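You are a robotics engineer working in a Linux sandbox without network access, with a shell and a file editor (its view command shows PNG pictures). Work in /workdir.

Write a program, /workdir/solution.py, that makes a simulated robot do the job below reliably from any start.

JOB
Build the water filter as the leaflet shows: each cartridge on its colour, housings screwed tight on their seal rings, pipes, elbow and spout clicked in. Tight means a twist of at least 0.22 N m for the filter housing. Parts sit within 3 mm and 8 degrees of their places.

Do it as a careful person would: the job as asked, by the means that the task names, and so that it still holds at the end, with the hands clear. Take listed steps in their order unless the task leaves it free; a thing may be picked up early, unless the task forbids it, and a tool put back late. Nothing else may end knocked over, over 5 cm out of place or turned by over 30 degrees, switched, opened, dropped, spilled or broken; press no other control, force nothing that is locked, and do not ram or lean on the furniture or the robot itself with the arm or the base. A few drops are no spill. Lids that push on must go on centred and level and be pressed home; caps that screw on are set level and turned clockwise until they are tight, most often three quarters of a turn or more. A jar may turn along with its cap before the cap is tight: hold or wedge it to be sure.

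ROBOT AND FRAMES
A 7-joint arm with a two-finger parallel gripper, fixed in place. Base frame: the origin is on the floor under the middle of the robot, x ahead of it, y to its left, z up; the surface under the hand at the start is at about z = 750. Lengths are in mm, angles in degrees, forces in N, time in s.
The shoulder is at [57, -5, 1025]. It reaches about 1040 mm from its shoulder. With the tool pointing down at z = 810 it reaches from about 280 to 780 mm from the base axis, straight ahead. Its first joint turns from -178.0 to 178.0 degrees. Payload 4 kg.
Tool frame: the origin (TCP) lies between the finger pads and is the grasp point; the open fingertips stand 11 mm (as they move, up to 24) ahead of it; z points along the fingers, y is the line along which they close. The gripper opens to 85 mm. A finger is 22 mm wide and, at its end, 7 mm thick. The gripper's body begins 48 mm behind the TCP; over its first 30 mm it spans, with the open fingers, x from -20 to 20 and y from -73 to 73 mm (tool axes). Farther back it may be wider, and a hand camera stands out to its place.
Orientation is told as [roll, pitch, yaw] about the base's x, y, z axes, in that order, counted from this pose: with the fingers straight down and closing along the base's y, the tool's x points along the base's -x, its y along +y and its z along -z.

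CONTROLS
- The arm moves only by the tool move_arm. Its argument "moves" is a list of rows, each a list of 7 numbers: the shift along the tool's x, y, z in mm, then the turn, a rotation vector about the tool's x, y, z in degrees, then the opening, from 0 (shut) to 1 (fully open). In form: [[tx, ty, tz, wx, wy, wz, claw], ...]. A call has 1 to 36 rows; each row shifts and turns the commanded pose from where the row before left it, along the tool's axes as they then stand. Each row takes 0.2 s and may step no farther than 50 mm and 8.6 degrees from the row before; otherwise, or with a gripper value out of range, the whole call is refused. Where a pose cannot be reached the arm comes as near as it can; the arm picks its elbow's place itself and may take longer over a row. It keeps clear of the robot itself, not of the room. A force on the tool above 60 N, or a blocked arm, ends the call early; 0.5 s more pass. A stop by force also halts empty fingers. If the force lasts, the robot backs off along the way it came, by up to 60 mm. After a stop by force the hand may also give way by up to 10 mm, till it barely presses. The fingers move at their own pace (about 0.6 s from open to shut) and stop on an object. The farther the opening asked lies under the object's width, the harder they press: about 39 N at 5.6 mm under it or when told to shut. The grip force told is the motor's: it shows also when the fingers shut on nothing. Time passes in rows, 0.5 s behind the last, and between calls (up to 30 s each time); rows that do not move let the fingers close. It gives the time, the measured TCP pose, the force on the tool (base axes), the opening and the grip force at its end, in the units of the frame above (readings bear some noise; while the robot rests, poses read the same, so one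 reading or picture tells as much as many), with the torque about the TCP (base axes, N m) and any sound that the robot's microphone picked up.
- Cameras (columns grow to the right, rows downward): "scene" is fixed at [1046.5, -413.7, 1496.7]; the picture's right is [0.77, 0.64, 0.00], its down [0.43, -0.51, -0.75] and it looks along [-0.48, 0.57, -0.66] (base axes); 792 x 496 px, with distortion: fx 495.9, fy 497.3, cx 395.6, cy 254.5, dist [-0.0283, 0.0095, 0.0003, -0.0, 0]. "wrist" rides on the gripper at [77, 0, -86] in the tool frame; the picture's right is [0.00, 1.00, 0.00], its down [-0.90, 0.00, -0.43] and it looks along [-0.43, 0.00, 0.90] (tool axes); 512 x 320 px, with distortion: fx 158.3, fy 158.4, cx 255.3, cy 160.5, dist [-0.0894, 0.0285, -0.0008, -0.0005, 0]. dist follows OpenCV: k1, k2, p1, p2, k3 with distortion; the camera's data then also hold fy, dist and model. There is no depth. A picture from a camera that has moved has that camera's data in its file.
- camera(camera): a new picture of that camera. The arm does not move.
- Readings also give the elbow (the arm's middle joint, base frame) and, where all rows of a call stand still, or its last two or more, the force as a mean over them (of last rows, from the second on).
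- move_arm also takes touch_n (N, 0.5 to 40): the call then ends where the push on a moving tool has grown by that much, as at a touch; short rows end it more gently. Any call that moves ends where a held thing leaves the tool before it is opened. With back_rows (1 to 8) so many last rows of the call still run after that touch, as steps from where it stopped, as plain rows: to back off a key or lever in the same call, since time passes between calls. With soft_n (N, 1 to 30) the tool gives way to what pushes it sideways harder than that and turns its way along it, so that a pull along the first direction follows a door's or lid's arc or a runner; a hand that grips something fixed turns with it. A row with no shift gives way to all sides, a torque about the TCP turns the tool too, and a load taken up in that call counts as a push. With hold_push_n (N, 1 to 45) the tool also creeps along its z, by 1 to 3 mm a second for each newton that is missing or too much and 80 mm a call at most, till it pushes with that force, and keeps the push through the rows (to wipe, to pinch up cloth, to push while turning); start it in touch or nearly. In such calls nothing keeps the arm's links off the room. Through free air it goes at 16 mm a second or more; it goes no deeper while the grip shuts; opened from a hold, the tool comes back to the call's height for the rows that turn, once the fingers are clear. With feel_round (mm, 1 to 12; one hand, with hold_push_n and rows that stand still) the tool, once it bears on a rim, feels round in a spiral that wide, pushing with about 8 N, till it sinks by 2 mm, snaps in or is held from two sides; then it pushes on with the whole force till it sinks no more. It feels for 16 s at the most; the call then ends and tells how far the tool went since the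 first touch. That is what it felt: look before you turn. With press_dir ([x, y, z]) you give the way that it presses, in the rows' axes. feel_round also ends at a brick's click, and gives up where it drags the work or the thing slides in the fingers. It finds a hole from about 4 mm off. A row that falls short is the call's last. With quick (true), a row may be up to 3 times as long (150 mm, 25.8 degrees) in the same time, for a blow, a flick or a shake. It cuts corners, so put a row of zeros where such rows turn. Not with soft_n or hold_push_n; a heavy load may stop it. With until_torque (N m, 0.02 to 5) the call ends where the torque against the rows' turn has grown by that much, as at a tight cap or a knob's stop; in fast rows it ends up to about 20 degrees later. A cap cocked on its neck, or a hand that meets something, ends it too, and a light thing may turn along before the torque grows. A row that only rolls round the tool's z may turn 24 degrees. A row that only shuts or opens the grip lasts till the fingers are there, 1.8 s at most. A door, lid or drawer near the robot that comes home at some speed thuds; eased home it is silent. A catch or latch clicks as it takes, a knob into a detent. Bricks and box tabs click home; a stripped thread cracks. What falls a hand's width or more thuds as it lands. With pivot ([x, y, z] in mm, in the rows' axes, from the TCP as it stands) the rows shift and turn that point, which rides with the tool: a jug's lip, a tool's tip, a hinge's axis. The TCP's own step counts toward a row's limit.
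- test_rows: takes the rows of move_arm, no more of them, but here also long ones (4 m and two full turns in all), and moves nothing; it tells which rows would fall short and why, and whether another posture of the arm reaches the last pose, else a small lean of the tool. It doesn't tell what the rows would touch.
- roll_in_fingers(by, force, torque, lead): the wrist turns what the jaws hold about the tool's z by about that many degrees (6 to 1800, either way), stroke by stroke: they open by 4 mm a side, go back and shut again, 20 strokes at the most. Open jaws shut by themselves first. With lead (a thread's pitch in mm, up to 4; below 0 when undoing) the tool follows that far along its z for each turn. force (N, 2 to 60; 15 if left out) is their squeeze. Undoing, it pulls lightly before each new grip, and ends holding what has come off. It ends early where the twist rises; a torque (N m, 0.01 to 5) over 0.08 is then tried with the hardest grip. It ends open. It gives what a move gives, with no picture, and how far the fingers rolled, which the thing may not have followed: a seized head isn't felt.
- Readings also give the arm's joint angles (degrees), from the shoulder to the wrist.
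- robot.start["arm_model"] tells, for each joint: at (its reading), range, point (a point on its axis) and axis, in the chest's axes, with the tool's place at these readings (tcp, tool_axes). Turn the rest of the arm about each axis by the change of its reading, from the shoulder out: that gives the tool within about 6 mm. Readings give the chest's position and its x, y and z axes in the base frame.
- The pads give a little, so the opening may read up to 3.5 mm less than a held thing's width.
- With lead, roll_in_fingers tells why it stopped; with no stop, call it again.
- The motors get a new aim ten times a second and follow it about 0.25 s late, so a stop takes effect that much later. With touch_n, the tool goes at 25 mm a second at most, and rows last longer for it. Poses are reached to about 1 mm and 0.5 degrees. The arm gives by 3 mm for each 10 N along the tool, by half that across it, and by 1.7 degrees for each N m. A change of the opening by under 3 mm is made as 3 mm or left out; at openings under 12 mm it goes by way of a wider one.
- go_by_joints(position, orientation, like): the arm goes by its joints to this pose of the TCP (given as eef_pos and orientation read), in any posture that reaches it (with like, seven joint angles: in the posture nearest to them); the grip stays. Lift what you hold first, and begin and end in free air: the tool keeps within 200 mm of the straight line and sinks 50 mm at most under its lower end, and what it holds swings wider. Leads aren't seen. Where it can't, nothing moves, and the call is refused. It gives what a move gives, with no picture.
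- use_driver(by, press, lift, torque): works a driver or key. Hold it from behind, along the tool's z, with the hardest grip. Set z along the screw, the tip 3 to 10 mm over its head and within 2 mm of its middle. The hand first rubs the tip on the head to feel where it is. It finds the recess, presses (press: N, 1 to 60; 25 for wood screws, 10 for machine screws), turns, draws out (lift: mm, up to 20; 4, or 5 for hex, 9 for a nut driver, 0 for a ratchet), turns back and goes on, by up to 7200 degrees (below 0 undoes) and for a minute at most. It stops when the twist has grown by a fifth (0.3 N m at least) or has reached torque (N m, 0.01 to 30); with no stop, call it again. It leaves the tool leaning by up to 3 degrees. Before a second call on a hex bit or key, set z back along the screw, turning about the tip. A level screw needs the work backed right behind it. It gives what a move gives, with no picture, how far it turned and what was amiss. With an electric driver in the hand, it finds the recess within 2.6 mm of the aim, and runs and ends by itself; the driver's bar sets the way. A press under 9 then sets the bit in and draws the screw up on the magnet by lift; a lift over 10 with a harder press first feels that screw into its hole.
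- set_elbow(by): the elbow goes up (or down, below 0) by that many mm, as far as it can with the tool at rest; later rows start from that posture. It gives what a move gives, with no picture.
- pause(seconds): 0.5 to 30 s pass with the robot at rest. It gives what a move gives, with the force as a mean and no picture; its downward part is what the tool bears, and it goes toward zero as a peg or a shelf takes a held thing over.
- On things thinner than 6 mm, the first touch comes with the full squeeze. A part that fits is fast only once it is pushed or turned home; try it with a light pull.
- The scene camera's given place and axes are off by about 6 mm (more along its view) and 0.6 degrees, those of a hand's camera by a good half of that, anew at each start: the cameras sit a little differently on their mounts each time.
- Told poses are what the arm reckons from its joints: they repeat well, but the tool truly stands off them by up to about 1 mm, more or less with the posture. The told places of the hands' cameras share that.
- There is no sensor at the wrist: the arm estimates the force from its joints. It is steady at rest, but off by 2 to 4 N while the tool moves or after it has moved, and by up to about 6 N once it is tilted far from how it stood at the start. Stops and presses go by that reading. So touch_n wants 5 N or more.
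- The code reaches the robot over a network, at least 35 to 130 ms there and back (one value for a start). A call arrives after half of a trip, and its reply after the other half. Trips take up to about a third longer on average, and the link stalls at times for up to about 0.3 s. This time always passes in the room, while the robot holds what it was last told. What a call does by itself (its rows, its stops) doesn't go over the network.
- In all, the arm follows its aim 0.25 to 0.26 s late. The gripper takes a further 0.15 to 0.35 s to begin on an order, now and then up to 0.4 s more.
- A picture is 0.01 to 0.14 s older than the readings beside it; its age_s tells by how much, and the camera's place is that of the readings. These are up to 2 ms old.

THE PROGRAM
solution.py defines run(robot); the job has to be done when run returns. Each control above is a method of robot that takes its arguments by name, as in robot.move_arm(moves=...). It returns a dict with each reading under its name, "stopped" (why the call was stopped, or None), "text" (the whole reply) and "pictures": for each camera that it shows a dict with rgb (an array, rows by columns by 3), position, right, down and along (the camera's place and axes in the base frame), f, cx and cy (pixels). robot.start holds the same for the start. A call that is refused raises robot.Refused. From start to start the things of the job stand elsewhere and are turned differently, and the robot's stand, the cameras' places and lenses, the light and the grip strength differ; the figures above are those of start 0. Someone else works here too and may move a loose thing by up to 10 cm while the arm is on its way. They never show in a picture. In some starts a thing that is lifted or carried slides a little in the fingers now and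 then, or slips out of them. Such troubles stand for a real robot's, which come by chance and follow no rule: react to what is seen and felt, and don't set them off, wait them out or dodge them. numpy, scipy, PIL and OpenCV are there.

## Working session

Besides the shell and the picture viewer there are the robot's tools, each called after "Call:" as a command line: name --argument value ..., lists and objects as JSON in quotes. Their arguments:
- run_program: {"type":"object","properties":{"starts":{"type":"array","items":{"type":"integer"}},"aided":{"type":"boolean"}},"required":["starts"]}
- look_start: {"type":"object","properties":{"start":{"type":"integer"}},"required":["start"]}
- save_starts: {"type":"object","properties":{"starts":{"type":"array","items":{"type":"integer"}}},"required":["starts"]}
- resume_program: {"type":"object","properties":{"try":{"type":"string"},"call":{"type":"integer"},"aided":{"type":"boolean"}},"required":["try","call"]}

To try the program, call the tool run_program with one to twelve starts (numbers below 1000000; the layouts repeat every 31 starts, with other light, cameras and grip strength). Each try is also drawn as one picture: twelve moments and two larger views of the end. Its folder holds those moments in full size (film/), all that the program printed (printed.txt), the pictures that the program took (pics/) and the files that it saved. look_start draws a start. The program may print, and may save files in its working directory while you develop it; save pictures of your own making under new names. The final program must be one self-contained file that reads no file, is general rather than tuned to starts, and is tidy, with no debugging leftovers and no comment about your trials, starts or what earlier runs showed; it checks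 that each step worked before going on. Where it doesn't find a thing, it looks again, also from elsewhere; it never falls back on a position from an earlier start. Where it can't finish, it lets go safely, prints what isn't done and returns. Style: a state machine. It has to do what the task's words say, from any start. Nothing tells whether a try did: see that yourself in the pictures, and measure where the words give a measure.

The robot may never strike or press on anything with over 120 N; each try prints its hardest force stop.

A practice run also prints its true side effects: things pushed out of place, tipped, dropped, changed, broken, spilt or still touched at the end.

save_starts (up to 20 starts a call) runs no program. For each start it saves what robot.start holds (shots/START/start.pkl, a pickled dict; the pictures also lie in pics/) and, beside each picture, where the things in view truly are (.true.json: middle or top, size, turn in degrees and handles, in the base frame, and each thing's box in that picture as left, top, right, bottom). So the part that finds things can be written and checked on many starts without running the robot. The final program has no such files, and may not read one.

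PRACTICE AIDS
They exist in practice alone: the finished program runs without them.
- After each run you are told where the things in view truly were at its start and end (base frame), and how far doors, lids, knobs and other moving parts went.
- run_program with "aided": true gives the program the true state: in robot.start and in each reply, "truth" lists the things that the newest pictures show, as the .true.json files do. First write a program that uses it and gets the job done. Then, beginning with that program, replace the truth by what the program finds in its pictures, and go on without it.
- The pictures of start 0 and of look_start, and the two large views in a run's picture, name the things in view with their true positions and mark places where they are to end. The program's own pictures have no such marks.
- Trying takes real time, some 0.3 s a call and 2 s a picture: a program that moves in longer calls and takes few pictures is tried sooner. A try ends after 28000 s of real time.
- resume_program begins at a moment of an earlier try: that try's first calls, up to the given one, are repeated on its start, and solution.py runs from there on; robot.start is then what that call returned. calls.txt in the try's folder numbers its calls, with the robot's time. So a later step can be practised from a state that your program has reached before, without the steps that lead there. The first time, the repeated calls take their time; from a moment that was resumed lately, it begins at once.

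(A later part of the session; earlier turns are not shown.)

```bash
cd /workdir; wc -l src/*.py
```

```text
    92 src/a_head.py
   129 src/b_shape.py
    47 src/c_parts.py
   253 src/d_view.py
   101 src/d_w_search.py
    67 src/e_hand.py
   248 src/f_arm.py
   136 src/g_kinds.py
   229 src/h_scene.py
   259 src/i_plan.py
   103 src/j_move.py
   594 src/k_machine.py
  2258 total
```

```bash
cd /workdir; cat src/a_head.py src/b_shape.py src/c_parts.py src/g_kinds.py
```

```text
"""Build the three-stage water filter of the leaflet.

The hand camera finds every part by its colours and its shape, and measures it again in the fingers.
A state machine takes the parts in the leaflet's order: pipes, elbow, seal rings, cartridges, housings, spout.
Lengths are in mm, angles in degrees, forces in N. A pose is a 4 x 4 matrix in the robot's base frame.
"""
from collections import namedtuple
from copy import copy
from dataclasses import dataclass, field
from enum import Enum, auto
from itertools import combinations, permutations, product, takewhile

import cv2
import numpy as np
from scipy.optimize import least_squares
from scipy.spatial import KDTree
from scipy.spatial.transform import Rotation

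cv2.setNumThreads(1)

# ---------------------------------------------------------------------------------------------- poses

X, Y, Z = np.eye(3)


def unit(v):
    v = np.asarray(v, float)
    return v / np.maximum(np.linalg.norm(v, axis=-1, keepdims=True), 1e-9)


def pose(rotation=np.eye(3), position=(0, 0, 0)):
    out = np.eye(4)
    out[:3, :3], out[:3, 3] = rotation, position
    return out


def shift(x, y=None, z=None):
    return pose(position=x if y is None else (x, y, z))


def turn(axis, angle):
    return pose(Rotation.from_rotvec(unit(axis) * angle, degrees=True).as_matrix())


def twist(six):
    """The pose given by a shift and a rotation vector."""
    return pose(cv2.Rodrigues(np.radians(six[3:6]))[0], six[:3])


def untwist(T):
    return np.r_[T[:3, 3], Rotation.from_matrix(T[:3, :3]).as_rotvec(degrees=True)]


def inverse(T):
    return pose(T[:3, :3].T, -T[:3, :3].T @ T[:3, 3])


def apply(T, points):
    return np.asarray(points, float) @ T[:3, :3].T + T[:3, 3]


def about(point, T):
    """The motion T, carried out about a point instead of the origin."""
    return shift(point) @ T @ shift(-np.asarray(point, float))


def angle_between(a, b):
    return float(np.degrees(np.arccos(np.clip(unit(a) @ unit(b), -1, 1))))


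def aligning(a, b):
    """The smallest turn that takes direction a to direction b."""
    axis = np.cross(a, b)
    return turn(axis if np.linalg.norm(axis) > 1e-9 else np.cross(a, [0.6, 0.48, 0.64]), angle_between(a, b))


def bearing(v):
    return float(np.degrees(np.arctan2(v[1], v[0])))


def heading(angle):
    return np.array([np.cos(np.radians(angle)), np.sin(np.radians(angle)), 0.0])


def wrap(angle):
    return (angle + 180) % 360 - 180


def ramp(value, zero, one):
    return np.clip((value - zero) / (one - zero), 0, 1)


# ---------------------------------------------------------------------------------------------- shapes

WHITE, PALE, GREY, BLACK, CHROME, BLUE, GREEN, RED, SLATE, GROUND, SHADE, CLEAR = range(12)
NOTHING = -1
HORIZON = 20.0  # gaps wider than this count as free

Rod = namedtuple('Rod', 'start end radius colour bore', defaults=[0.0])


def post(low, high, radius, colour, bore=0.0, at=(0, 0)):
    return Rod((*at, low), (*at, high), radius, colour, bore)


class Shape:
    """A solid made of coloured rods and tubes; blocks are points on further convex pieces, which only take up room."""

    def __init__(self, rods, blocks=(), backdrop=NOTHING):
        self.rods, self.backdrop = rods, backdrop
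        self.start = np.array([rod.start for rod in rods], float)
        span = np.array([rod.end for rod in rods], float) - self.start
        self.length, self.axis = np.linalg.norm(span, axis=1), unit(span)
        self.radius, self.colour, self.bore = (np.array(column) for column in list(zip(*rods))[2:])
        self.section = 2 * self.colour + ((self.colour == CHROME) & (self.radius > 6))  # each must show for a fit to count
        self.pieces = [self.mantle(i, 4.0) for i in range(len(rods))] + list(blocks)
        self.skin = np.vstack(self.pieces)
        self.cores = [self.core(i) for i in range(len(rods))]
        self.middle = (self.skin.min(0) + self.skin.max(0)) / 2
        self.reach = np.linalg.norm(self.skin - self.middle, axis=1).max()

    def circle(self, index, radius, spacing):
        """Radial directions round a rod, about `spacing` apart at that radius."""
        axis = self.axis[index]
        u = unit(np.cross(axis, X if abs(axis[0]) < 0.9 else Y))
        angles = np.linspace(0, 2 * np.pi, 4 * max(2, round(np.pi * radius / spacing / 2)), endpoint=False)
        return np.outer(np.cos(angles), u) + np.outer(np.sin(angles), np.cross(axis, u))

    def mantle(self, index, spacing):
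        """Points on a rod's surface."""
        rod = self.rods[index]
        line = np.linspace(rod.start, rod.end, 2 + int(self.length[index] / spacing / 1.5))
        points = [line[:, None] + rod.radius * self.circle(index, rod.radius, spacing)]
        for radius in np.arange(rod.radius - spacing, rod.bore - 1, -spacing):
            points.append(line[[0, -1], None] + radius * self.circle(index, radius, spacing))
        return np.vstack([ring.reshape(-1, 3) for ring in points])

    def core(self, index):
        """Points well within a rod."""
        rod = self.rods[index]
        line = np.linspace(rod.start, rod.end, 3 + 2 * int(self.length[index] / 8))[1:-1]
        radius = (rod.radius + rod.bore) / 2 if rod.bore else 0.7 * rod.radius
        return (line[:, None] + radius * self.circle(index, radius, 10)).reshape(-1, 3) if rod.radius > 12 else line

    def distance(self, points):
        """The distance of points from the solid; negative inside."""
        offset = np.asarray(points)[:, None] - self.start
        along = np.einsum('nmk,mk->nm', offset, self.axis)
        radial = np.sqrt(np.maximum(np.einsum('nmk,nmk->nm', offset, offset) - along ** 2, 0))
        across = np.maximum(radial - self.radius, np.where(self.bore > 0, self.bore - radial, -np.inf))
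        beyond = np.maximum(-along, along - self.length)
        outside = np.hypot(np.maximum(across, 0), np.maximum(beyond, 0))
        return (outside + np.minimum(np.maximum(across, beyond), 0)).min(1)

    def gap(self, T, points):
        """The distance from the solid with the pose T to the nearest of the points, up to HORIZON."""
        near = points[np.linalg.norm(points - apply(T, self.middle), axis=1) < self.reach + HORIZON]
        return self.distance(apply(inverse(T), near)).min(initial=HORIZON)

    def cast(self, eye, rays):
        """How far unit rays from the eye go until they hit, and the colour that they hit."""
        offset = eye - self.start
        height = np.einsum('mk,mk->m', offset, self.axis)
        offset = offset - height[:, None] * self.axis
        climb = rays @ self.axis.T
        climb = np.where(np.abs(climb) < 1e-6, 1e-6, climb)
        ends = -height / climb, (self.length - height) / climb
        square = np.maximum(1 - climb ** 2, 1e-9)
        nearest = -(rays @ offset.T) / square
        miss = np.einsum('mk,mk->m', offset, offset) - nearest ** 2 * square

        def crossing(radius):
            half = np.sqrt(np.maximum(radius ** 2 - miss, 0) / square)
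            return nearest - half, nearest + half

        (near, far), (bore_near, bore_far) = crossing(self.radius), crossing(self.bore)
        enter, leave = np.maximum(near, np.minimum(*ends)), np.minimum(far, np.maximum(*ends))
        hollow = (self.bore > 0) & (enter > bore_near) & (enter < bore_far)
        enter = np.where(hollow, bore_far, enter)
        enter = np.where((enter < leave) & (enter > 0), enter, np.inf)
        rows, first = np.arange(len(rays)), enter.argmin(1)
        depth = enter[rows, first]
        colour = np.where(hollow[rows, first], SHADE, self.colour[first])
        return depth, np.where(np.isfinite(depth), colour, self.backdrop)

    def contours(self, eye, spacing):
        """Points on the rods' rims and flanks as seen from the eye, with tangents and the rods' numbers."""
        points, tangents, owners = [], [], []

        def add(new, tangent, owner):
            points.append(new)
            tangents.append(np.broadcast_to(tangent, new.shape))
            owners.append(np.full(len(new), owner))

        for i, rod in enumerate(self.rods):
            start, axis, length = self.start[i], self.axis[i], self.length[i]
            for radius in (rod.radius, rod.bore) if rod.bore else (rod.radius,):
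                ring = self.circle(i, radius, spacing)
                for along in (0, length):
                    add(start + along * axis + radius * ring, np.cross(axis, ring), i)
            toward = (eye - start) - axis * ((eye - start) @ axis)
            cosine = rod.radius / max(np.linalg.norm(toward), 1e-6)
            if cosine < 1:
                count = max(1, round(length * np.linalg.norm(toward) / np.linalg.norm(eye - start) / spacing))
                line = start + np.outer((np.arange(count) + 0.5) / count * length, axis)
                for side in (-1, 1):
                    out = unit(toward) * cosine + side * np.cross(axis, unit(toward)) * np.sqrt(1 - cosine ** 2)
                    add(line + rod.radius * out, axis, i)
        return np.vstack(points), np.vstack(tangents), np.concatenate(owners)


def lattice(xs, ys, zs):
    return np.stack(np.meshgrid(xs, ys, zs, indexing='ij'), -1).reshape(-1, 3).astype(float)


def outline(half_x, half_y, z, spacing):
    """Points round a level rectangle."""
    xs, ys = (np.linspace(-half, half, 2 + int(2 * half / spacing)) for half in (half_x, half_y))
    return np.vstack([lattice(xs, [-half_y, half_y], [z]), lattice([-half_x, half_x], ys[1:-1], [z])])


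# ---------------------------------------------------------------------------------------------- the kit

TABLE_Z, TRAY_Z = 749.7, 754.7

# The base's frame lies under its middle, with x from IN to OUT and the sockets on the -y side.
DECK, SOCKET_TOP, NECK_TOP = 36.0, 50.0, 53.0
BASE_HALF = np.array([155.0, 64.0])
PIPE_SEATS, INLET, OUTLET = ((-42.5, -42), (42.5, -42)), (-132, -42), (132, -42)
NECKS = ((-85, 22), (0, 22), (85, 22))
STEM, STEM_RADIUS, CHAMFER = 11.7, 4.2, 2.3

PORTS = ([post(DECK, SOCKET_TOP, 8.6, BLUE, 4.6, (x + dx, y)) for x, y in PIPE_SEATS for dx in (-20, 20)]
         + [post(DECK, SOCKET_TOP, 8.5, GREY, 4.9, at) for at in (INLET, OUTLET)]
         + [post(DECK, NECK_TOP, 23.5, WHITE, 20.1, at) for at in NECKS])
BASE = Shape(PORTS + [post(DECK, DECK + 0.1, port.bore, SHADE, at=port.start[:2]) for port in PORTS], backdrop=WHITE,
             blocks=[np.vstack([lattice(np.linspace(-155, 155, 45), np.linspace(-64, 64, 19), [DECK])]
                               + [outline(*BASE_HALF, z, 7) for z in (0, 9, 18, 27)])])

# The tray's frame lies on its floor, with the rails for the rings on the -y side.
TRAY_HALF, RAIL_TOP, HOLDER = np.array([370.0, 160.0]), 9.4, (325, 124.5)
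STANDS = ([post(0, 11, 8.5, SLATE, 4.8, at) for at in ((-245, 115), (-205, 115), (-245, 45), (-205, 45), (-305, 95))]
          + [post(0, 36, 13.5, SLATE, 10.5, HOLDER)])
TRAY = Shape(STANDS + [Rod((x - 31, y, 7), (x + 31, y, 7), 2, SLATE) for x in (-95, 0, 95) for y in (-104, -72)]
             + [Rod((-368, y, 4), (368, y, 4), 3, SLATE) for y in (-158, 158)]
             + [Rod((x, -158, 4), (x, 158, 4), 3, SLATE) for x in (-368, 368)])

# The leaflet's frame lies on the table under the middle of its lower edge; it leans back toward +y.
LEAFLET_HALF, LEAFLET_LENGTH, LEAFLET_LEAN = 210.0, 297.0, turn(X, -27)
LEAFLET = apply(LEAFLET_LEAN, lattice(np.linspace(-LEAFLET_HALF, LEAFLET_HALF, 43), [0], np.linspace(0, LEAFLET_LENGTH, 31)))
LEAFLET_STAND = lattice(np.linspace(-214, 214, 23), np.linspace(8, 190, 10), [3])

# Each part's frame lies at its lowest point, with z up as it is mounted.
PIPE = Shape([rod for x in (-20, 20) for rod in (post(0, STEM, STEM_RADIUS, PALE, at=(x, 0)),
                                                post(STEM, 34, 7.9, PALE, at=(x, 0)), post(34, 37, 6.6, PALE, at=(x, 0)))]
             + [Rod((-13, 0, 29.2), (13, 0, 29.2), 6.2, BLUE)])
ELBOW = Shape([post(0, STEM, STEM_RADIUS, GREY), post(STEM, 34, 7.9, GREY), post(34, 37, 6.6, GREY),
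               Rod((0, 0, 29), (-25.5, 0, 29), 7, GREY), Rod((-25.5, 0, 29), (-29, 0, 29), 7.9, RED)])
HOOK = [(0, -y, z) for y, z in ((0, 120), (5, 132), (17, 139), (39, 139), (47.5, 133.5), (50.5, 125), (50.5, 111))]
SPOUT = Shape([post(0, 12, STEM_RADIUS, CHROME), post(12, 30, 9.4, CHROME), post(30, 39, 8.4, CHROME), post(39, 42, 6.8, CHROME),
               post(42, 120, 4.8, CHROME)] + [Rod(start, end, 4.8, CHROME) for start, end in zip(HOOK, HOOK[1:])])
RING = Shape([post(0.4, 4.6, 29, RED, 24.3)])
SEDIMENT, CARBON = Shape([post(0, 100, 19.2, PALE, 4.6)]), Shape([post(0, 100, 19.2, BLACK)])
MINERAL = Shape([post(low, high, 19.2, colour, 4.6) for low, high, colour in ((8, 91, GREEN), (99, 100, GREEN), (0, 8, CLEAR), (91, 99, CLEAR))])
HOUSING = Shape([post(0, 8, 27.6, BLUE, 24.5), post(8, 99.5, 26.8, CLEAR, 24.5), post(99.5, 103.5, 27.4, BLUE),
                 post(103.5, 127, 16.9, BLUE)])


# ---------------------------------------------------------------------------------------------- kinds of parts

Grasp = namedtuple('Grasp', 'pose width opening cost leeway', defaults=[0.0])  # pose: the tool in the part's frame
Handle = namedtuple('Handle', 'point axis width endwise cost', defaults=[False, 0.0])  # a rod, to be pinched across or by its ends
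Effort = namedtuple('Effort', 'skews play leeway')  # how widely grasps are sought, the fingers' play, and the safety margin given up
Rest = namedtuple('Rest', 'orientation period')  # a way to lie, and the yaw after which that looks the same


def pinches(closing, width, lows, tilts, depths=(11,), at=(0, 0), play=10.0, cost=0.0):
    """Grasps on an upright line of a part, closing along the bearing `closing`.

    The pads touch the line from a height in `lows` upward and pass it by one of `depths`; the tool leans by one of
    `tilts` from straight down.
    """
    across, side = heading(closing), heading(closing + 90)
    grasps = {}
    for low, tilt, depth, roll in product(lows, tilts, depths, (1, -1)):
        sine, cosine = np.sin(np.radians(abs(tilt))), np.cos(np.radians(tilt))
        ahead = min(depth - 11 * cosine, 12 * sine)
        entry = max(-ahead * sine / max(cosine, 1e-3), (ahead * cosine - 11) / max(sine, 1e-3))
        toward = side if tilt >= 0 else -side
        approach = sine * toward - cosine * Z
        tip = np.array([*at, low - entry]) + ahead * toward
        tool = pose(np.array([np.cross(roll * across, approach), roll * across, approach]).T, tip - fingertip(width) * approach)
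        grasps[low, tilt, round(ahead), roll] = Grasp(tool, width, width + play, cost + 0.25 * max(0, 9 - depth))
    return list(grasps.values())


def prods(width, point, line=0, tilts=(0, 10, -10, 20, -20, 30, -30)):
    """Ways to bear on a point from above with the lowest edges of the fingertips, which run along the bearing `line`."""
    tools = [pointing(point, line + side, tilt) @ shift(11 * np.sign(tilt), 0, -fingertip(width)) for side in (90, -90) for tilt in tilts]
    return [Grasp(tool, width, width + 6 * (width > 0), 0.0) for tool in tools]


@dataclass(eq=False)
class Kind:
    name: str
    shape: Shape
    count: int
    twins: list  # turns that leave the part looking the same
    rests: list
    grasps: list
    pushes: tuple = ()  # ways to press the part home
    handles: tuple = ()
    swivels: bool = False  # it can be turned in its socket

    def __post_init__(self):
        self.round = len(self.twins) > 2
        self.grasps = self.fitting(self.grasps)

    def fitting(self, grasps):
        """The grasps in which the open fingers clear the part."""
        return [grasp for grasp in grasps
                if box_distance(finger_boxes(grasp.opening), apply(inverse(grasp.pose), self.shape.skin)).min() > 1.5]

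    def squared(self, T):
        """Of a part's twin poses, the one nearest to its listed way of lying."""
        if self.round:
            return T @ turn(Z, np.degrees(np.arctan2(-T[2, 0], T[2, 1])))
        return max((T @ twin for twin in self.twins), key=lambda each: each[2, 1])

    def nearest_rest(self, T):
        return max(self.rests, key=lambda rest: rest.orientation[2, :3] @ T[2, :3])

    def lying(self, T, floor):
        """The pose in which the part comes to rest when it is let go at T."""
        T = self.squared(T)
        orientation = pose(T[:3, :3]) @ aligning(self.nearest_rest(T).orientation[2, :3], T[2, :3])
        return shift(*apply(T, self.shape.middle)[:2], 0) @ resting(self.shape, orientation, floor)

    def grasps_for(self, T, effort):
        """The standard grasps, and those on the handles that suit the way the part lies, skewed about the handles' axes."""
        grasps, down = [], -T[2, :3]
        for handle, sense, skew in product(self.handles, (1, -1), effort.skews):
            if abs(down @ handle.axis) < 0.75 and not (skew and handle.endwise):
                level = unit(np.cross(down, handle.axis))
                line = sense * (level if handle.endwise else np.array(handle.axis, float))
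                under = unit(down - line * (down @ line)) if not handle.endwise else unit(np.cross(handle.axis, level))
                frame = pose(np.array([np.cross(under, line), under, line]).T, handle.point) @ turn(Z, skew)
                for tilt, depth in product((35, 45, 60, 75, 90)[:5 if sense > 0 else 4], (3.5, 6.5) if skew else DEPTHS[:2]):
                    half = min(11, depth / max(np.sin(np.radians(2 * tilt)), 1e-3))
                    pinched = pinches(0, handle.width, (-half,), (tilt,), (depth,), play=8 if skew else 10, cost=handle.cost + 0.8 + abs(skew) / 20)
                    grasps += [grasp._replace(pose=frame @ grasp.pose) for grasp in pinched if grasp.pose[1, 0] < 0.3]
        return [grasp._replace(opening=min(grasp.opening, grasp.width + effort.play), leeway=effort.leeway)
                for grasp in self.grasps + self.fitting(grasps)]


def turns(count):
    return [turn(Z, 360 * k / count) for k in range(count)]


UPRIGHT = np.eye(4)
LEANS = np.arange(0, 91, 15)
BOTH_WAYS = np.arange(-90, 91, 15)
DEPTHS = (4.5, 6.5, 11)
RING_WALL = (26.65, 0)
SKEWS = (0, 7, -7, 14, -14, 25, -25)
PLAIN, SKEWED, CRAMPED = Effort((0,), 14, 0.0), Effort(SKEWS, 14, 0.0), Effort(SKEWS, 5, 1.2)

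PIPES = Kind('pipe', PIPE, 2, turns(2), [Rest(UPRIGHT, 180), Rest(turn(X, 90), 360)],
             pinches(0, 56, (19,), LEANS, DEPTHS) + pinches(90, 15.8, (19,), (-30, -15, 0, 15, 30), at=(20, 0), cost=5),
             prods(33, (0, 0, 37)),
             [Handle((0, 0, 23), X, 56, True)] + [Handle((x, 0, 10), Z, 15.8) for x in (-20, 20)]
             + [Handle((x, 0, 18.5), Z, 37, True) for x in (-20, 20)])
ELBOWS = Kind('elbow', ELBOW, 1, turns(1), [Rest(turn(X, 90), 360), Rest(turn(X, -90), 360), Rest(UPRIGHT, 360)],
              pinches(90, 15.8, (19,), (-45, -30, -15, 0, 15, 30, 45))
              + pinches(0, 36.9, (20,), BOTH_WAYS, DEPTHS, at=(-10.5, 0), cost=0.3),
              [push for line in (0, 45, 90, 135) for push in prods(0, (0, 0, 37), line)],
              [Handle((0, 0, 9), Z, 15.8), Handle((0, 0, 15), Z, 15.8), Handle((-21, 0, 29), X, 15),
               Handle((0, 0, 18.5), Z, 37, True), Handle((-10.5, 0, 29), X, 36.9, True)], swivels=True)
SPOUTS = Kind('spout', SPOUT, 1, turns(1), [Rest(turn(Y, 92.4), 360), Rest(turn(Y, -92.4), 360), Rest(UPRIGHT, 360)],
              pinches(90, 18.5, (20,), BOTH_WAYS, DEPTHS)
              + pinches(90, 10, (60,), BOTH_WAYS, DEPTHS, play=14, cost=0.5) + pinches(90, 10, (80,), BOTH_WAYS, DEPTHS, play=14, cost=1)
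              + pinches(0, 10, (80, 100), BOTH_WAYS, play=14, cost=1),
              [grasp._replace(width=0) for closing in range(0, 180, 30) for grasp in pinches(closing, 10, (43,), BOTH_WAYS, play=14)],
              [Handle((0, 0, 25), Z, 18.5)] + [Handle((0, 0, z), Z, 10) for z in (60, 90)]
              + [Handle(np.add(a, b) / 2, unit(np.subtract(b, a)), width, cost=width / 2.5)
                 for a, b, width in zip(HOOK, HOOK[1:], (13, 14, 10, 17, 16, 11))],
              swivels=True)
RINGS = Kind('seal ring', RING, 3, turns(24), [Rest(UPRIGHT, 1)],
             pinches(0, 6.8, (0.7,), (0,), at=RING_WALL, play=14)
             + pinches(0, 6.8, (1.3,), (0,), at=RING_WALL, play=14, cost=0.5)
             + pinches(0, 6.8, (2.0,), (-12, 12), (6,), at=RING_WALL, play=14, cost=2),
             prods(0, (32.2, 0, 13), 0, (0, 10, -10, 20, -20)) + prods(0, (25.6, 0, 13), 90, (10, -10)) + prods(0, (26.3, 0, 13), 90, (20, -20)))
CARTRIDGES = [Kind(name, shape, 1, turns(24) + [shift(0, 0, 100) @ turn(X, 180) @ twin for twin in turns(24)],
                   [Rest(UPRIGHT, 1), Rest(turn(X, 90), 180)],
                   pinches(0, 38.6, (75,), LEANS, play=14) + pinches(0, 38.6, (45,), (75, 90), play=14)
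                   + pinches(0, 38.6, (75,), (45, 60, 90), (4,)) + pinches(0, 38.6, (45,), (90,), (4,)))
              for name, shape in (('sediment cartridge', SEDIMENT), ('carbon cartridge', CARBON), ('mineral cartridge', MINERAL))]
HOUSINGS = Kind('housing', HOUSING, 3, turns(24), [Rest(UPRIGHT, 1), Rest(turn(X, 90), 360)],
                pinches(0, 33.8, (113,), (0, 10, 20), play=14) + pinches(0, 33.8, (115,), (30, 38, 45, 52, 60), play=14)
                + pinches(0, 53.6, (60,), (60, 75, 90), (5, 11), play=12, cost=1),
                handles=[Handle((0, 0, 30), Z, 53.6, cost=1), Handle((0, 0, 75), Z, 53.6), Handle((0, 0, 117), Z, 33.8, cost=2)])
KINDS = [HOUSINGS, *CARTRIDGES, RINGS, PIPES, ELBOWS, SPOUTS]
```

```bash
cd /workdir; cat src/k_machine.py | head -330
```

```text
# ---------------------------------------------------------------------------------------------- the job

LIGHT_PUSH, HELD_PUSH, FIRM_PUSH = 9.0, 24.0, 36.0
TIGHT, TIGHT_ENOUGH = 0.4, 0.3  # N m; the twist that a housing is screwed to, and the least that counts
PITCH, STROKE_STEP = 3.0, 7.5
CAP_WIDTH, CAP_GRIP = 33.8, 114.0  # the height of the fingertips on the cap leaves the housing's dome free
MOST_TROUBLES, MOST_TRANSFERS = 8, 14

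# Heights of a part's foot over the base's: where it ends, where the hand takes it, where it counts as entered and where
# it meets its seat; its free way above; and how it is held out. A ring is held out with its far side dipped.
Seating = namedtuple('Seating', 'home release entered rim rise poise', defaults=[UPRIGHT])
PLUGGED = Seating(38.3, 38.3, 45.0, SOCKET_TOP, 27.0)
SLIPPED_ON = Seating(DECK, NECK_TOP + 0.5, NECK_TOP + 3.5, NECK_TOP + 3, 20.0, about((*RING_WALL, 0), turn(Y, -3)) @ shift(-0.4, 0, 0))
LOWERED_IN = Seating(DECK, DECK, DECK + 7, NECK_TOP, 35.0)
SCREWED_ON = Seating(40.5, 49.6, 51.4, NECK_TOP, 98.0)
Step = namedtuple('Step', 'kind at seating')
Origin = namedtuple('Origin', 'pose tool')  # where a part was taken, and how the hand stood

RETRY_OFFSETS = ((0, 0), (2.2, 0), (-2.2, 0), (0, 2), (0, -2), (4.5, 0), (-4.5, 0))  # along and across the line of sight

# The slack of a part's pose in the fingers, and the slides (along x, along z, about y) from which it is sought.
# A picture tells little of how far the shiny spout is from the camera.
HELD, HELD_SHINY = (0.8, 0.4, 0.8, 1.5, 2.2, 3.0), (0.1, 0.4, 0.1, 1.5, 0.1, 3.0)
FALLEN, SLID, LEANING = (0.4, 0.4, 4, 0.3, 0.3, 0.3), (6, 1, 6, 5, 15, 5), (0.4, 0.4, 1, 3, 3, 10)
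SLIDES = ((0, 0, 0), (5, 0, 0), (-5, 0, 0), (0, 5, 0), (0, 10, 0), (0, 0, 12), (0, 0, -12), (0, 0, 25), (0, 0, -25))


class State(Enum):
    FIND_KIT = auto()
    SURVEY = auto()
    NEXT_STEP = auto()
    LOCATE = auto()
    PLAN = auto()
    PICK = auto()
    CARRY = auto()
    SEAT = auto()
    SET_DOWN = auto()
    CHECK = auto()
    PRESS = auto()
    WIPE = auto()
    SWIVEL = auto()
    SCREW = auto()
    INSPECT = auto()
    RECOVER = auto()
    GIVE_UP = auto()
    END = auto()


class Builder:
    """The state machine: each state is the method of its name and returns the next state."""

    def __init__(self, robot):
        self.robot = robot
        self.arm, self.scene = Arm(robot), Scene()
        self.eye = Eye(self.arm)
        self.mover = Mover(self.arm, self.eye, self.scene)
        self.planner = Planner(self.scene, self.arm.kinematics)
        self.steps, self.done = None, []  # the steps that are left, and (step, part) for those that are done
        self.part = self.transfer = self.origin = self.grip = None
        self.views = []
        self.troubles = self.transfers = self.inspections = 0
        self.pressed = False

    def run(self):
        state = State.FIND_KIT
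        while state is not State.END:
            try:
                state = getattr(self, state.name.lower())()
            except (Trouble, self.robot.Refused) as trouble:
                print(f'{state.name}: {trouble}')
                self.troubles += 1
                state = State.END if state is State.GIVE_UP else State.GIVE_UP if self.troubles > MOST_TROUBLES else State.RECOVER

    @property
    def step(self):
        return self.steps[0]

    def seat_pose(self, step, height):
        return self.scene.base @ shift(*step.at, height)

    def offset(self, step, T):
        """How far a part's pose is from its place: a shift and a rotation vector."""
        home = self.seat_pose(step, step.seating.home)
        return min((untwist(inverse(home) @ T @ twin) for twin in step.kind.twins), key=lambda miss: np.linalg.norm(miss[3:]))

    def entered(self, step, T):
        """Whether a part with this pose stands in its seat, home or not."""
        miss, lean = self.offset(step, T), angle_between(T[:3, 2], Z)
        if step.kind is RINGS:
            return np.hypot(*miss[:2]) < 4 and lean < 25 and miss[2] + DECK < NECK_TOP + 4
        low = step.kind.swivels or miss[2] + step.seating.home < step.seating.entered + 3.5  # a single stem cannot rest on the rim
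        return np.hypot(*miss[:2]) < 4 and lean < 14 and low

    def count_attempt(self, weight=1):
        self.transfers += weight
        if self.transfers > MOST_TRANSFERS:
            self.troubles = MOST_TROUBLES
            raise Trouble(f'the {self.step.kind.name} has been tried too often')

    # ------------------------------------------------------------------ finding things

    def find_kit(self):
        """Find the base, set the hand camera right by it, and read the order of the cartridges off its necks."""
        arm, scene, mover = self.arm, self.scene, self.mover
        overview = View(self.robot.camera(camera='scene')['pictures']['scene'], [])
        fit = scene.locate_base([overview], (450, 0), 750)
        radial = bearing(fit.pose[:3, 3] if fit.support > LIKELY else arm.tool[:3, 3])
        high = pointing(430 * heading(radial) + 1100 * Z, radial)
        mover.require(arm.go_by_joints(high, arm.kinematics.solve(high)[0]))
        views = [self.eye.look()]
        if fit.support < LIKELY or self.troubles:
            for side in (-50, 50, 0):
                mover.travel(turn(Z, side) @ high)
                views.append(self.eye.look())
            fit = scene.locate_base(views, (450, 0), 750)
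        scene.base = fit.pose
        scene.locate_surroundings(views + [overview])
        deck = apply(scene.base, (0, 0, DECK))
        self.views = [mover.look_at(deck, 225, azimuth=azimuth, leans=leans)
                      for azimuth, leans in ((115, [0]), (0, [0]), (0, [35, 25, 15]), (-110, [0]), (-110, [-20]))]
        scene.base = scene.locate_base(self.views, deck, 120).pose
        self.views += self.sweep()
        scene.base = self.eye.calibrate(self.views, on_tray(scene.base))
        if scene.refit_base(self.views[:5]).support < SURE:
            raise Trouble('the base is not found')
        scene.locate_surroundings(self.views)
        scene.map_ground(self.views)
        self.steps = ([Step(PIPES, at, PLUGGED) for at in PIPE_SEATS] + [Step(ELBOWS, INLET, PLUGGED)]
                      + [Step(RINGS, at, SLIPPED_ON) for at in NECKS]
                      + [Step(kind, at, LOWERED_IN) for kind, at in zip(scene.neck_colours(self.views[:5]), NECKS)]
                      + [Step(HOUSINGS, at, SCREWED_ON) for at in NECKS] + [Step(SPOUTS, OUTLET, PLUGGED)])
        self.find_parts()
        return State.NEXT_STEP

    def sweep(self, xs=(-340, -170, 0, 170, 340), ys=(-80, 90), height=300):
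        """Views of the tray from a grid of places above it."""
        places = [(x, y, 0) for k, x in enumerate(xs) for y in ys[::(-1) ** k]]
        return [self.mover.look_at(apply(self.scene.tray, place), height) for place in places]

    def find_parts(self):
        """Find the parts that are not yet mounted, from further places if need be; one may already stand in its seat."""
        scene, self.part = self.scene, None
        known = [thing for thing in scene.things if not thing.mounted and not scene.over_base(thing.middle)]
        fits = [scene.measure(thing, self.views) for thing in known]
        scene.things = ([thing for thing in scene.things if thing.mounted]
                        + [Thing(thing.kind, fit.pose) for thing, fit in zip(known, fits) if fit.proof > DOUBTFUL])
        if self.transfers and scene.missing(self.step.kind):
            self.search_seat(self.step)
        scene.find_missing(self.views, scene.tray[:3, 3], 600, slants=[0])
        if any(scene.missing(kind) for kind in KINDS):
            self.views += self.sweep((480, 255, 85, -85, -255, -480), (-150, 0, 200), 250)
            scene.find_missing(self.views, scene.tray[:3, 3], 600, least=DOUBTFUL)

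    def search_seat(self, step):
        views = self.look_at_seat(step)
        fit = max((self.seen_at_seat(step, Thing(step.kind, self.seat_pose(step, DECK) @ turn(Z, yaw)), views)
                   for yaw in range(0, 360 if step.kind.swivels else 1, 30)), key=lambda each: each.support)
        if fit.support > (0.42 if step.kind is SPOUTS else LIKELY):
            self.scene.things.append(Thing(step.kind, fit.pose))

    def survey(self):
        """Find the base and the loose parts anew; look from further places if one is missing."""
        scene = self.scene
        self.arm.set_opening(FULL_WIDTH)
        self.views = self.sweep()
        fit = scene.refit_base(self.views)
        if fit.support < LIKELY:
            fit = max(fit, scene.locate_base(self.views, scene.tray[:3, 3], 500), key=lambda each: each.support)
        scene.move_base(fit.pose)
        self.find_parts()
        if self.steps and not scene.loose(self.step.kind):
            self.troubles += 2
            raise Trouble(f'no {self.step.kind.name} is found')
        return State.NEXT_STEP

    def next_step(self):
        if not self.steps:
            return State.INSPECT
        loose = self.scene.loose(self.step.kind)
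        if not loose:
            return State.SURVEY
        home = self.seat_pose(self.step, 0)[:2, 3]
        at_seat = [thing for thing in loose if np.linalg.norm(thing.pose[:2, 3] - home) < 25]
        self.part = min(at_seat or loose, key=self.planner.ease)
        return State.CHECK if self.entered(self.step, self.part.pose) else State.LOCATE

    def locate(self):
        """Measure the step's part closely, and see whether the parts round it are still where they were."""
        scene, part = self.scene, self.part
        self.arm.set_opening(FULL_WIDTH)
        centre = part.middle
        self.views = [self.mover.look_at(np.r_[centre[:2], TRAY_Z], aside=aside, height=250) for aside in (80, -80)]
        lost = []
        for thing in [thing for thing in scene.things if not thing.mounted and np.linalg.norm(thing.middle - centre) < 260]:
            fit = scene.measure(thing, self.views)
            if fit.support > LIKELY:
                thing.pose = fit.pose
            elif thing is part or (fit.support < 0.25 and fit.sought > 40):
                lost.append(thing)
        scene.things = [thing for thing in scene.things if thing not in lost]
        for thing in lost:
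            scene.find_missing(self.views, thing.middle, 170, [thing.kind], least=DOUBTFUL if thing is part else LIKELY)
        if any(scene.missing(thing.kind) for thing in lost):
            raise Trouble(f'a {lost[0].kind.name} is no longer where it was')
        self.part = min(scene.loose(part.kind), key=lambda thing: np.linalg.norm(thing.middle - centre))
        return State.PLAN if np.linalg.norm(self.part.middle - centre) < 40 else State.NEXT_STEP

    # ------------------------------------------------------------------ moving a part

    def plan(self):
        self.count_attempt()
        seating = self.step.seating
        self.transfer = self.planner.plan(self.part, Place(self.seat_pose(self.step, seating.release), seating.rise, True))
        if self.transfer is NO_TRANSFER:
            raise Trouble(f'the {self.step.kind.name} cannot be taken')
        return State.PICK

    def pick(self):
        """Look once more from just before the part, then take it and lift it."""
        arm, scene, mover = self.arm, self.scene, self.mover
        _, thing, grasp, twin, _ = self.transfer
        arm.set_opening(grasp.opening)
        planned = thing.pose @ twin @ grasp.pose
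        mover.travel(backed(planned, STAND_OFF))
        view = self.eye.look()
        fit = scene.measure(thing, self.views + [view], square=False)
        near = scene.refit(Thing(thing.kind, fit.pose), [view], (0.7, 0.7, 0.5, 1, 1, 1), (3, 2), thing)
        if near.support < 0.33 and near.sought > 15:
            self.troubles += 1
            return State.LOCATE
        thing.pose = fit.pose @ twin
        tool = thing.pose @ grasp.pose
        if self.planner.room(thing).hand_gap(tool, grasp.opening) < -1 - grasp.leeway:
            self.views.append(view)
            return State.PLAN
        try:
            mover.close_on(thing, grasp, tool)
            self.origin = Origin(thing.pose, tool)
            if not mover.lift(self.planner.lift(thing.kind)):
                raise Trouble(f'the {thing.kind.name} holds fast')
        except Trouble:
            self.planner.failed.append((thing.kind, grasp))
            scene.snags.append(tool)
            raise
        self.grip, self.pressed, arm.sounds = mover.load.pose, False, ''
        return State.CARRY

    def fit_load(self, view, grip, slack=None, **options):
        slack = slack or (HELD_SHINY if self.mover.carried.kind is SPOUTS else HELD)
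        pads = view.tool @ shift(0, 0, fingertip(view.width) - 6)
        return fit_pose(self.mover.load.shape, view.tool @ grip, [view], slack, frame=pads, **options)

    def kept_grip(self, view, grip, certainty):
        """The fit of the part if it still sits as in `grip`; one that strays far from that has no support."""
        fit = self.fit_load(view, grip, reaches=NEAR)
        strayed = np.linalg.norm((fit.pose - view.tool @ grip)[:3, 3]) > 3.5 / certainty ** 2
        return fit._replace(support=0.0) if strayed else fit

    def slid_grip(self, view):
        """The best fit of the part if it has slid in the fingers: most likely straight down, else by turning."""
        guess, shiny = view.tool @ self.grip, self.mover.carried.kind is SPOUTS
        fits = [self.fit_load(view, self.grip, reaches=NEAR)]
        if not shiny or angle_between(guess[:3, 2], Z) < 45:
            fits += [fit_pose(self.mover.load.shape, raised(guess, -drop), [view], FALLEN, NEAR) for drop in (6, 12, 18, 26)]
        if not shiny:
            turned = [self.fit_load(view, self.grip, SLID, nudge=np.array([x, 0, z, 0, tilt, 0])) for x, z, tilt in SLIDES]
            fits += [fit._replace(support=fit.support - 0.15) for fit in turned]
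        return max(fits, key=lambda each: each.support)

    def examine_load(self, certainty=0.8):
        """Measure how the part sits in the fingers; a small change is believed if the picture supports it that well.

        A slide must show again from higher up, before another background.
        """
        mover, view = self.mover, self.eye.look()
        mover.require(True)
        fit = self.kept_grip(view, self.grip, certainty)
        slid = self.slid_grip(view) if fit.support < 0.8 else fit
        if slid.support > max(fit.support + 0.15, SURE):
            grip = inverse(view.tool) @ slid.pose
            mover.lift(30)
            view = self.eye.look()
            fit, again = (self.kept_grip(view, each, certainty) for each in (self.grip, grip))
            if again.support > max(fit.support + 0.1, SURE):
                fit, self.grip = again, inverse(view.tool) @ again.pose
                mover.load = mover.load._replace(pose=self.grip)
        if fit.support > certainty:
            mover.load = mover.load._replace(pose=inverse(view.tool) @ fit.pose)
        mover.carried.pose = view.tool @ mover.load.pose
        return view

    def goal_tool(self):
        place = self.transfer.place
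        return place.pose @ (self.step.seating.poise if place.seat else UPRIGHT) @ inverse(self.mover.load.pose)

    def align(self, height, offset=(0, 0)):
        """Look at the part and the base together, and bring the part over its seat at a height above its goal."""
        scene, place = self.scene, self.transfer.place
        fit = scene.refit_base([self.examine_load()])
        if fit.support < 0.22 and fit.sought > 25:
            raise Trouble('the base is no longer where it was')
        if fit.support > LIKELY:
            self.transfer = self.transfer._replace(place=place._replace(pose=fit.pose @ inverse(scene.base) @ place.pose))
            scene.move_base(fit.pose)
        self.check_room()
        sight = bearing(place.pose[:3, 3] - (self.arm.tool @ self.eye.mount)[:3, 3])
        self.mover.require(self.arm.move(shift(apply(turn(Z, sight), (*offset, height))) @ self.goal_tool(), 7, rest=1, touch_n=9))

    def check_room(self):
        if self.mover.room().hand_gap(self.goal_tool(), self.arm.width) < -2.5:
            raise Trouble('the part sits too badly in the fingers')

    def carry(self):
        place = self.transfer.place
        self.examine_load(0.55)
        self.grip = self.mover.load.pose
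        self.check_room()
        self.mover.travel(raised(self.goal_tool(), place.rise))
        return State.SEAT if place.seat else State.SET_DOWN

    def set_down(self):
        """Lower the part until it touches, and let it go."""
        arm, mover = self.arm, self.mover
        self.examine_load(0.65)
        goal = self.goal_tool()
        mover.require(arm.move(raised(goal, 8), touch_n=8))
        free = arm.settle()
        arm.sink(goal, free, 3.5, -8)
        arm.unload(free)
        mover.require(True)
```

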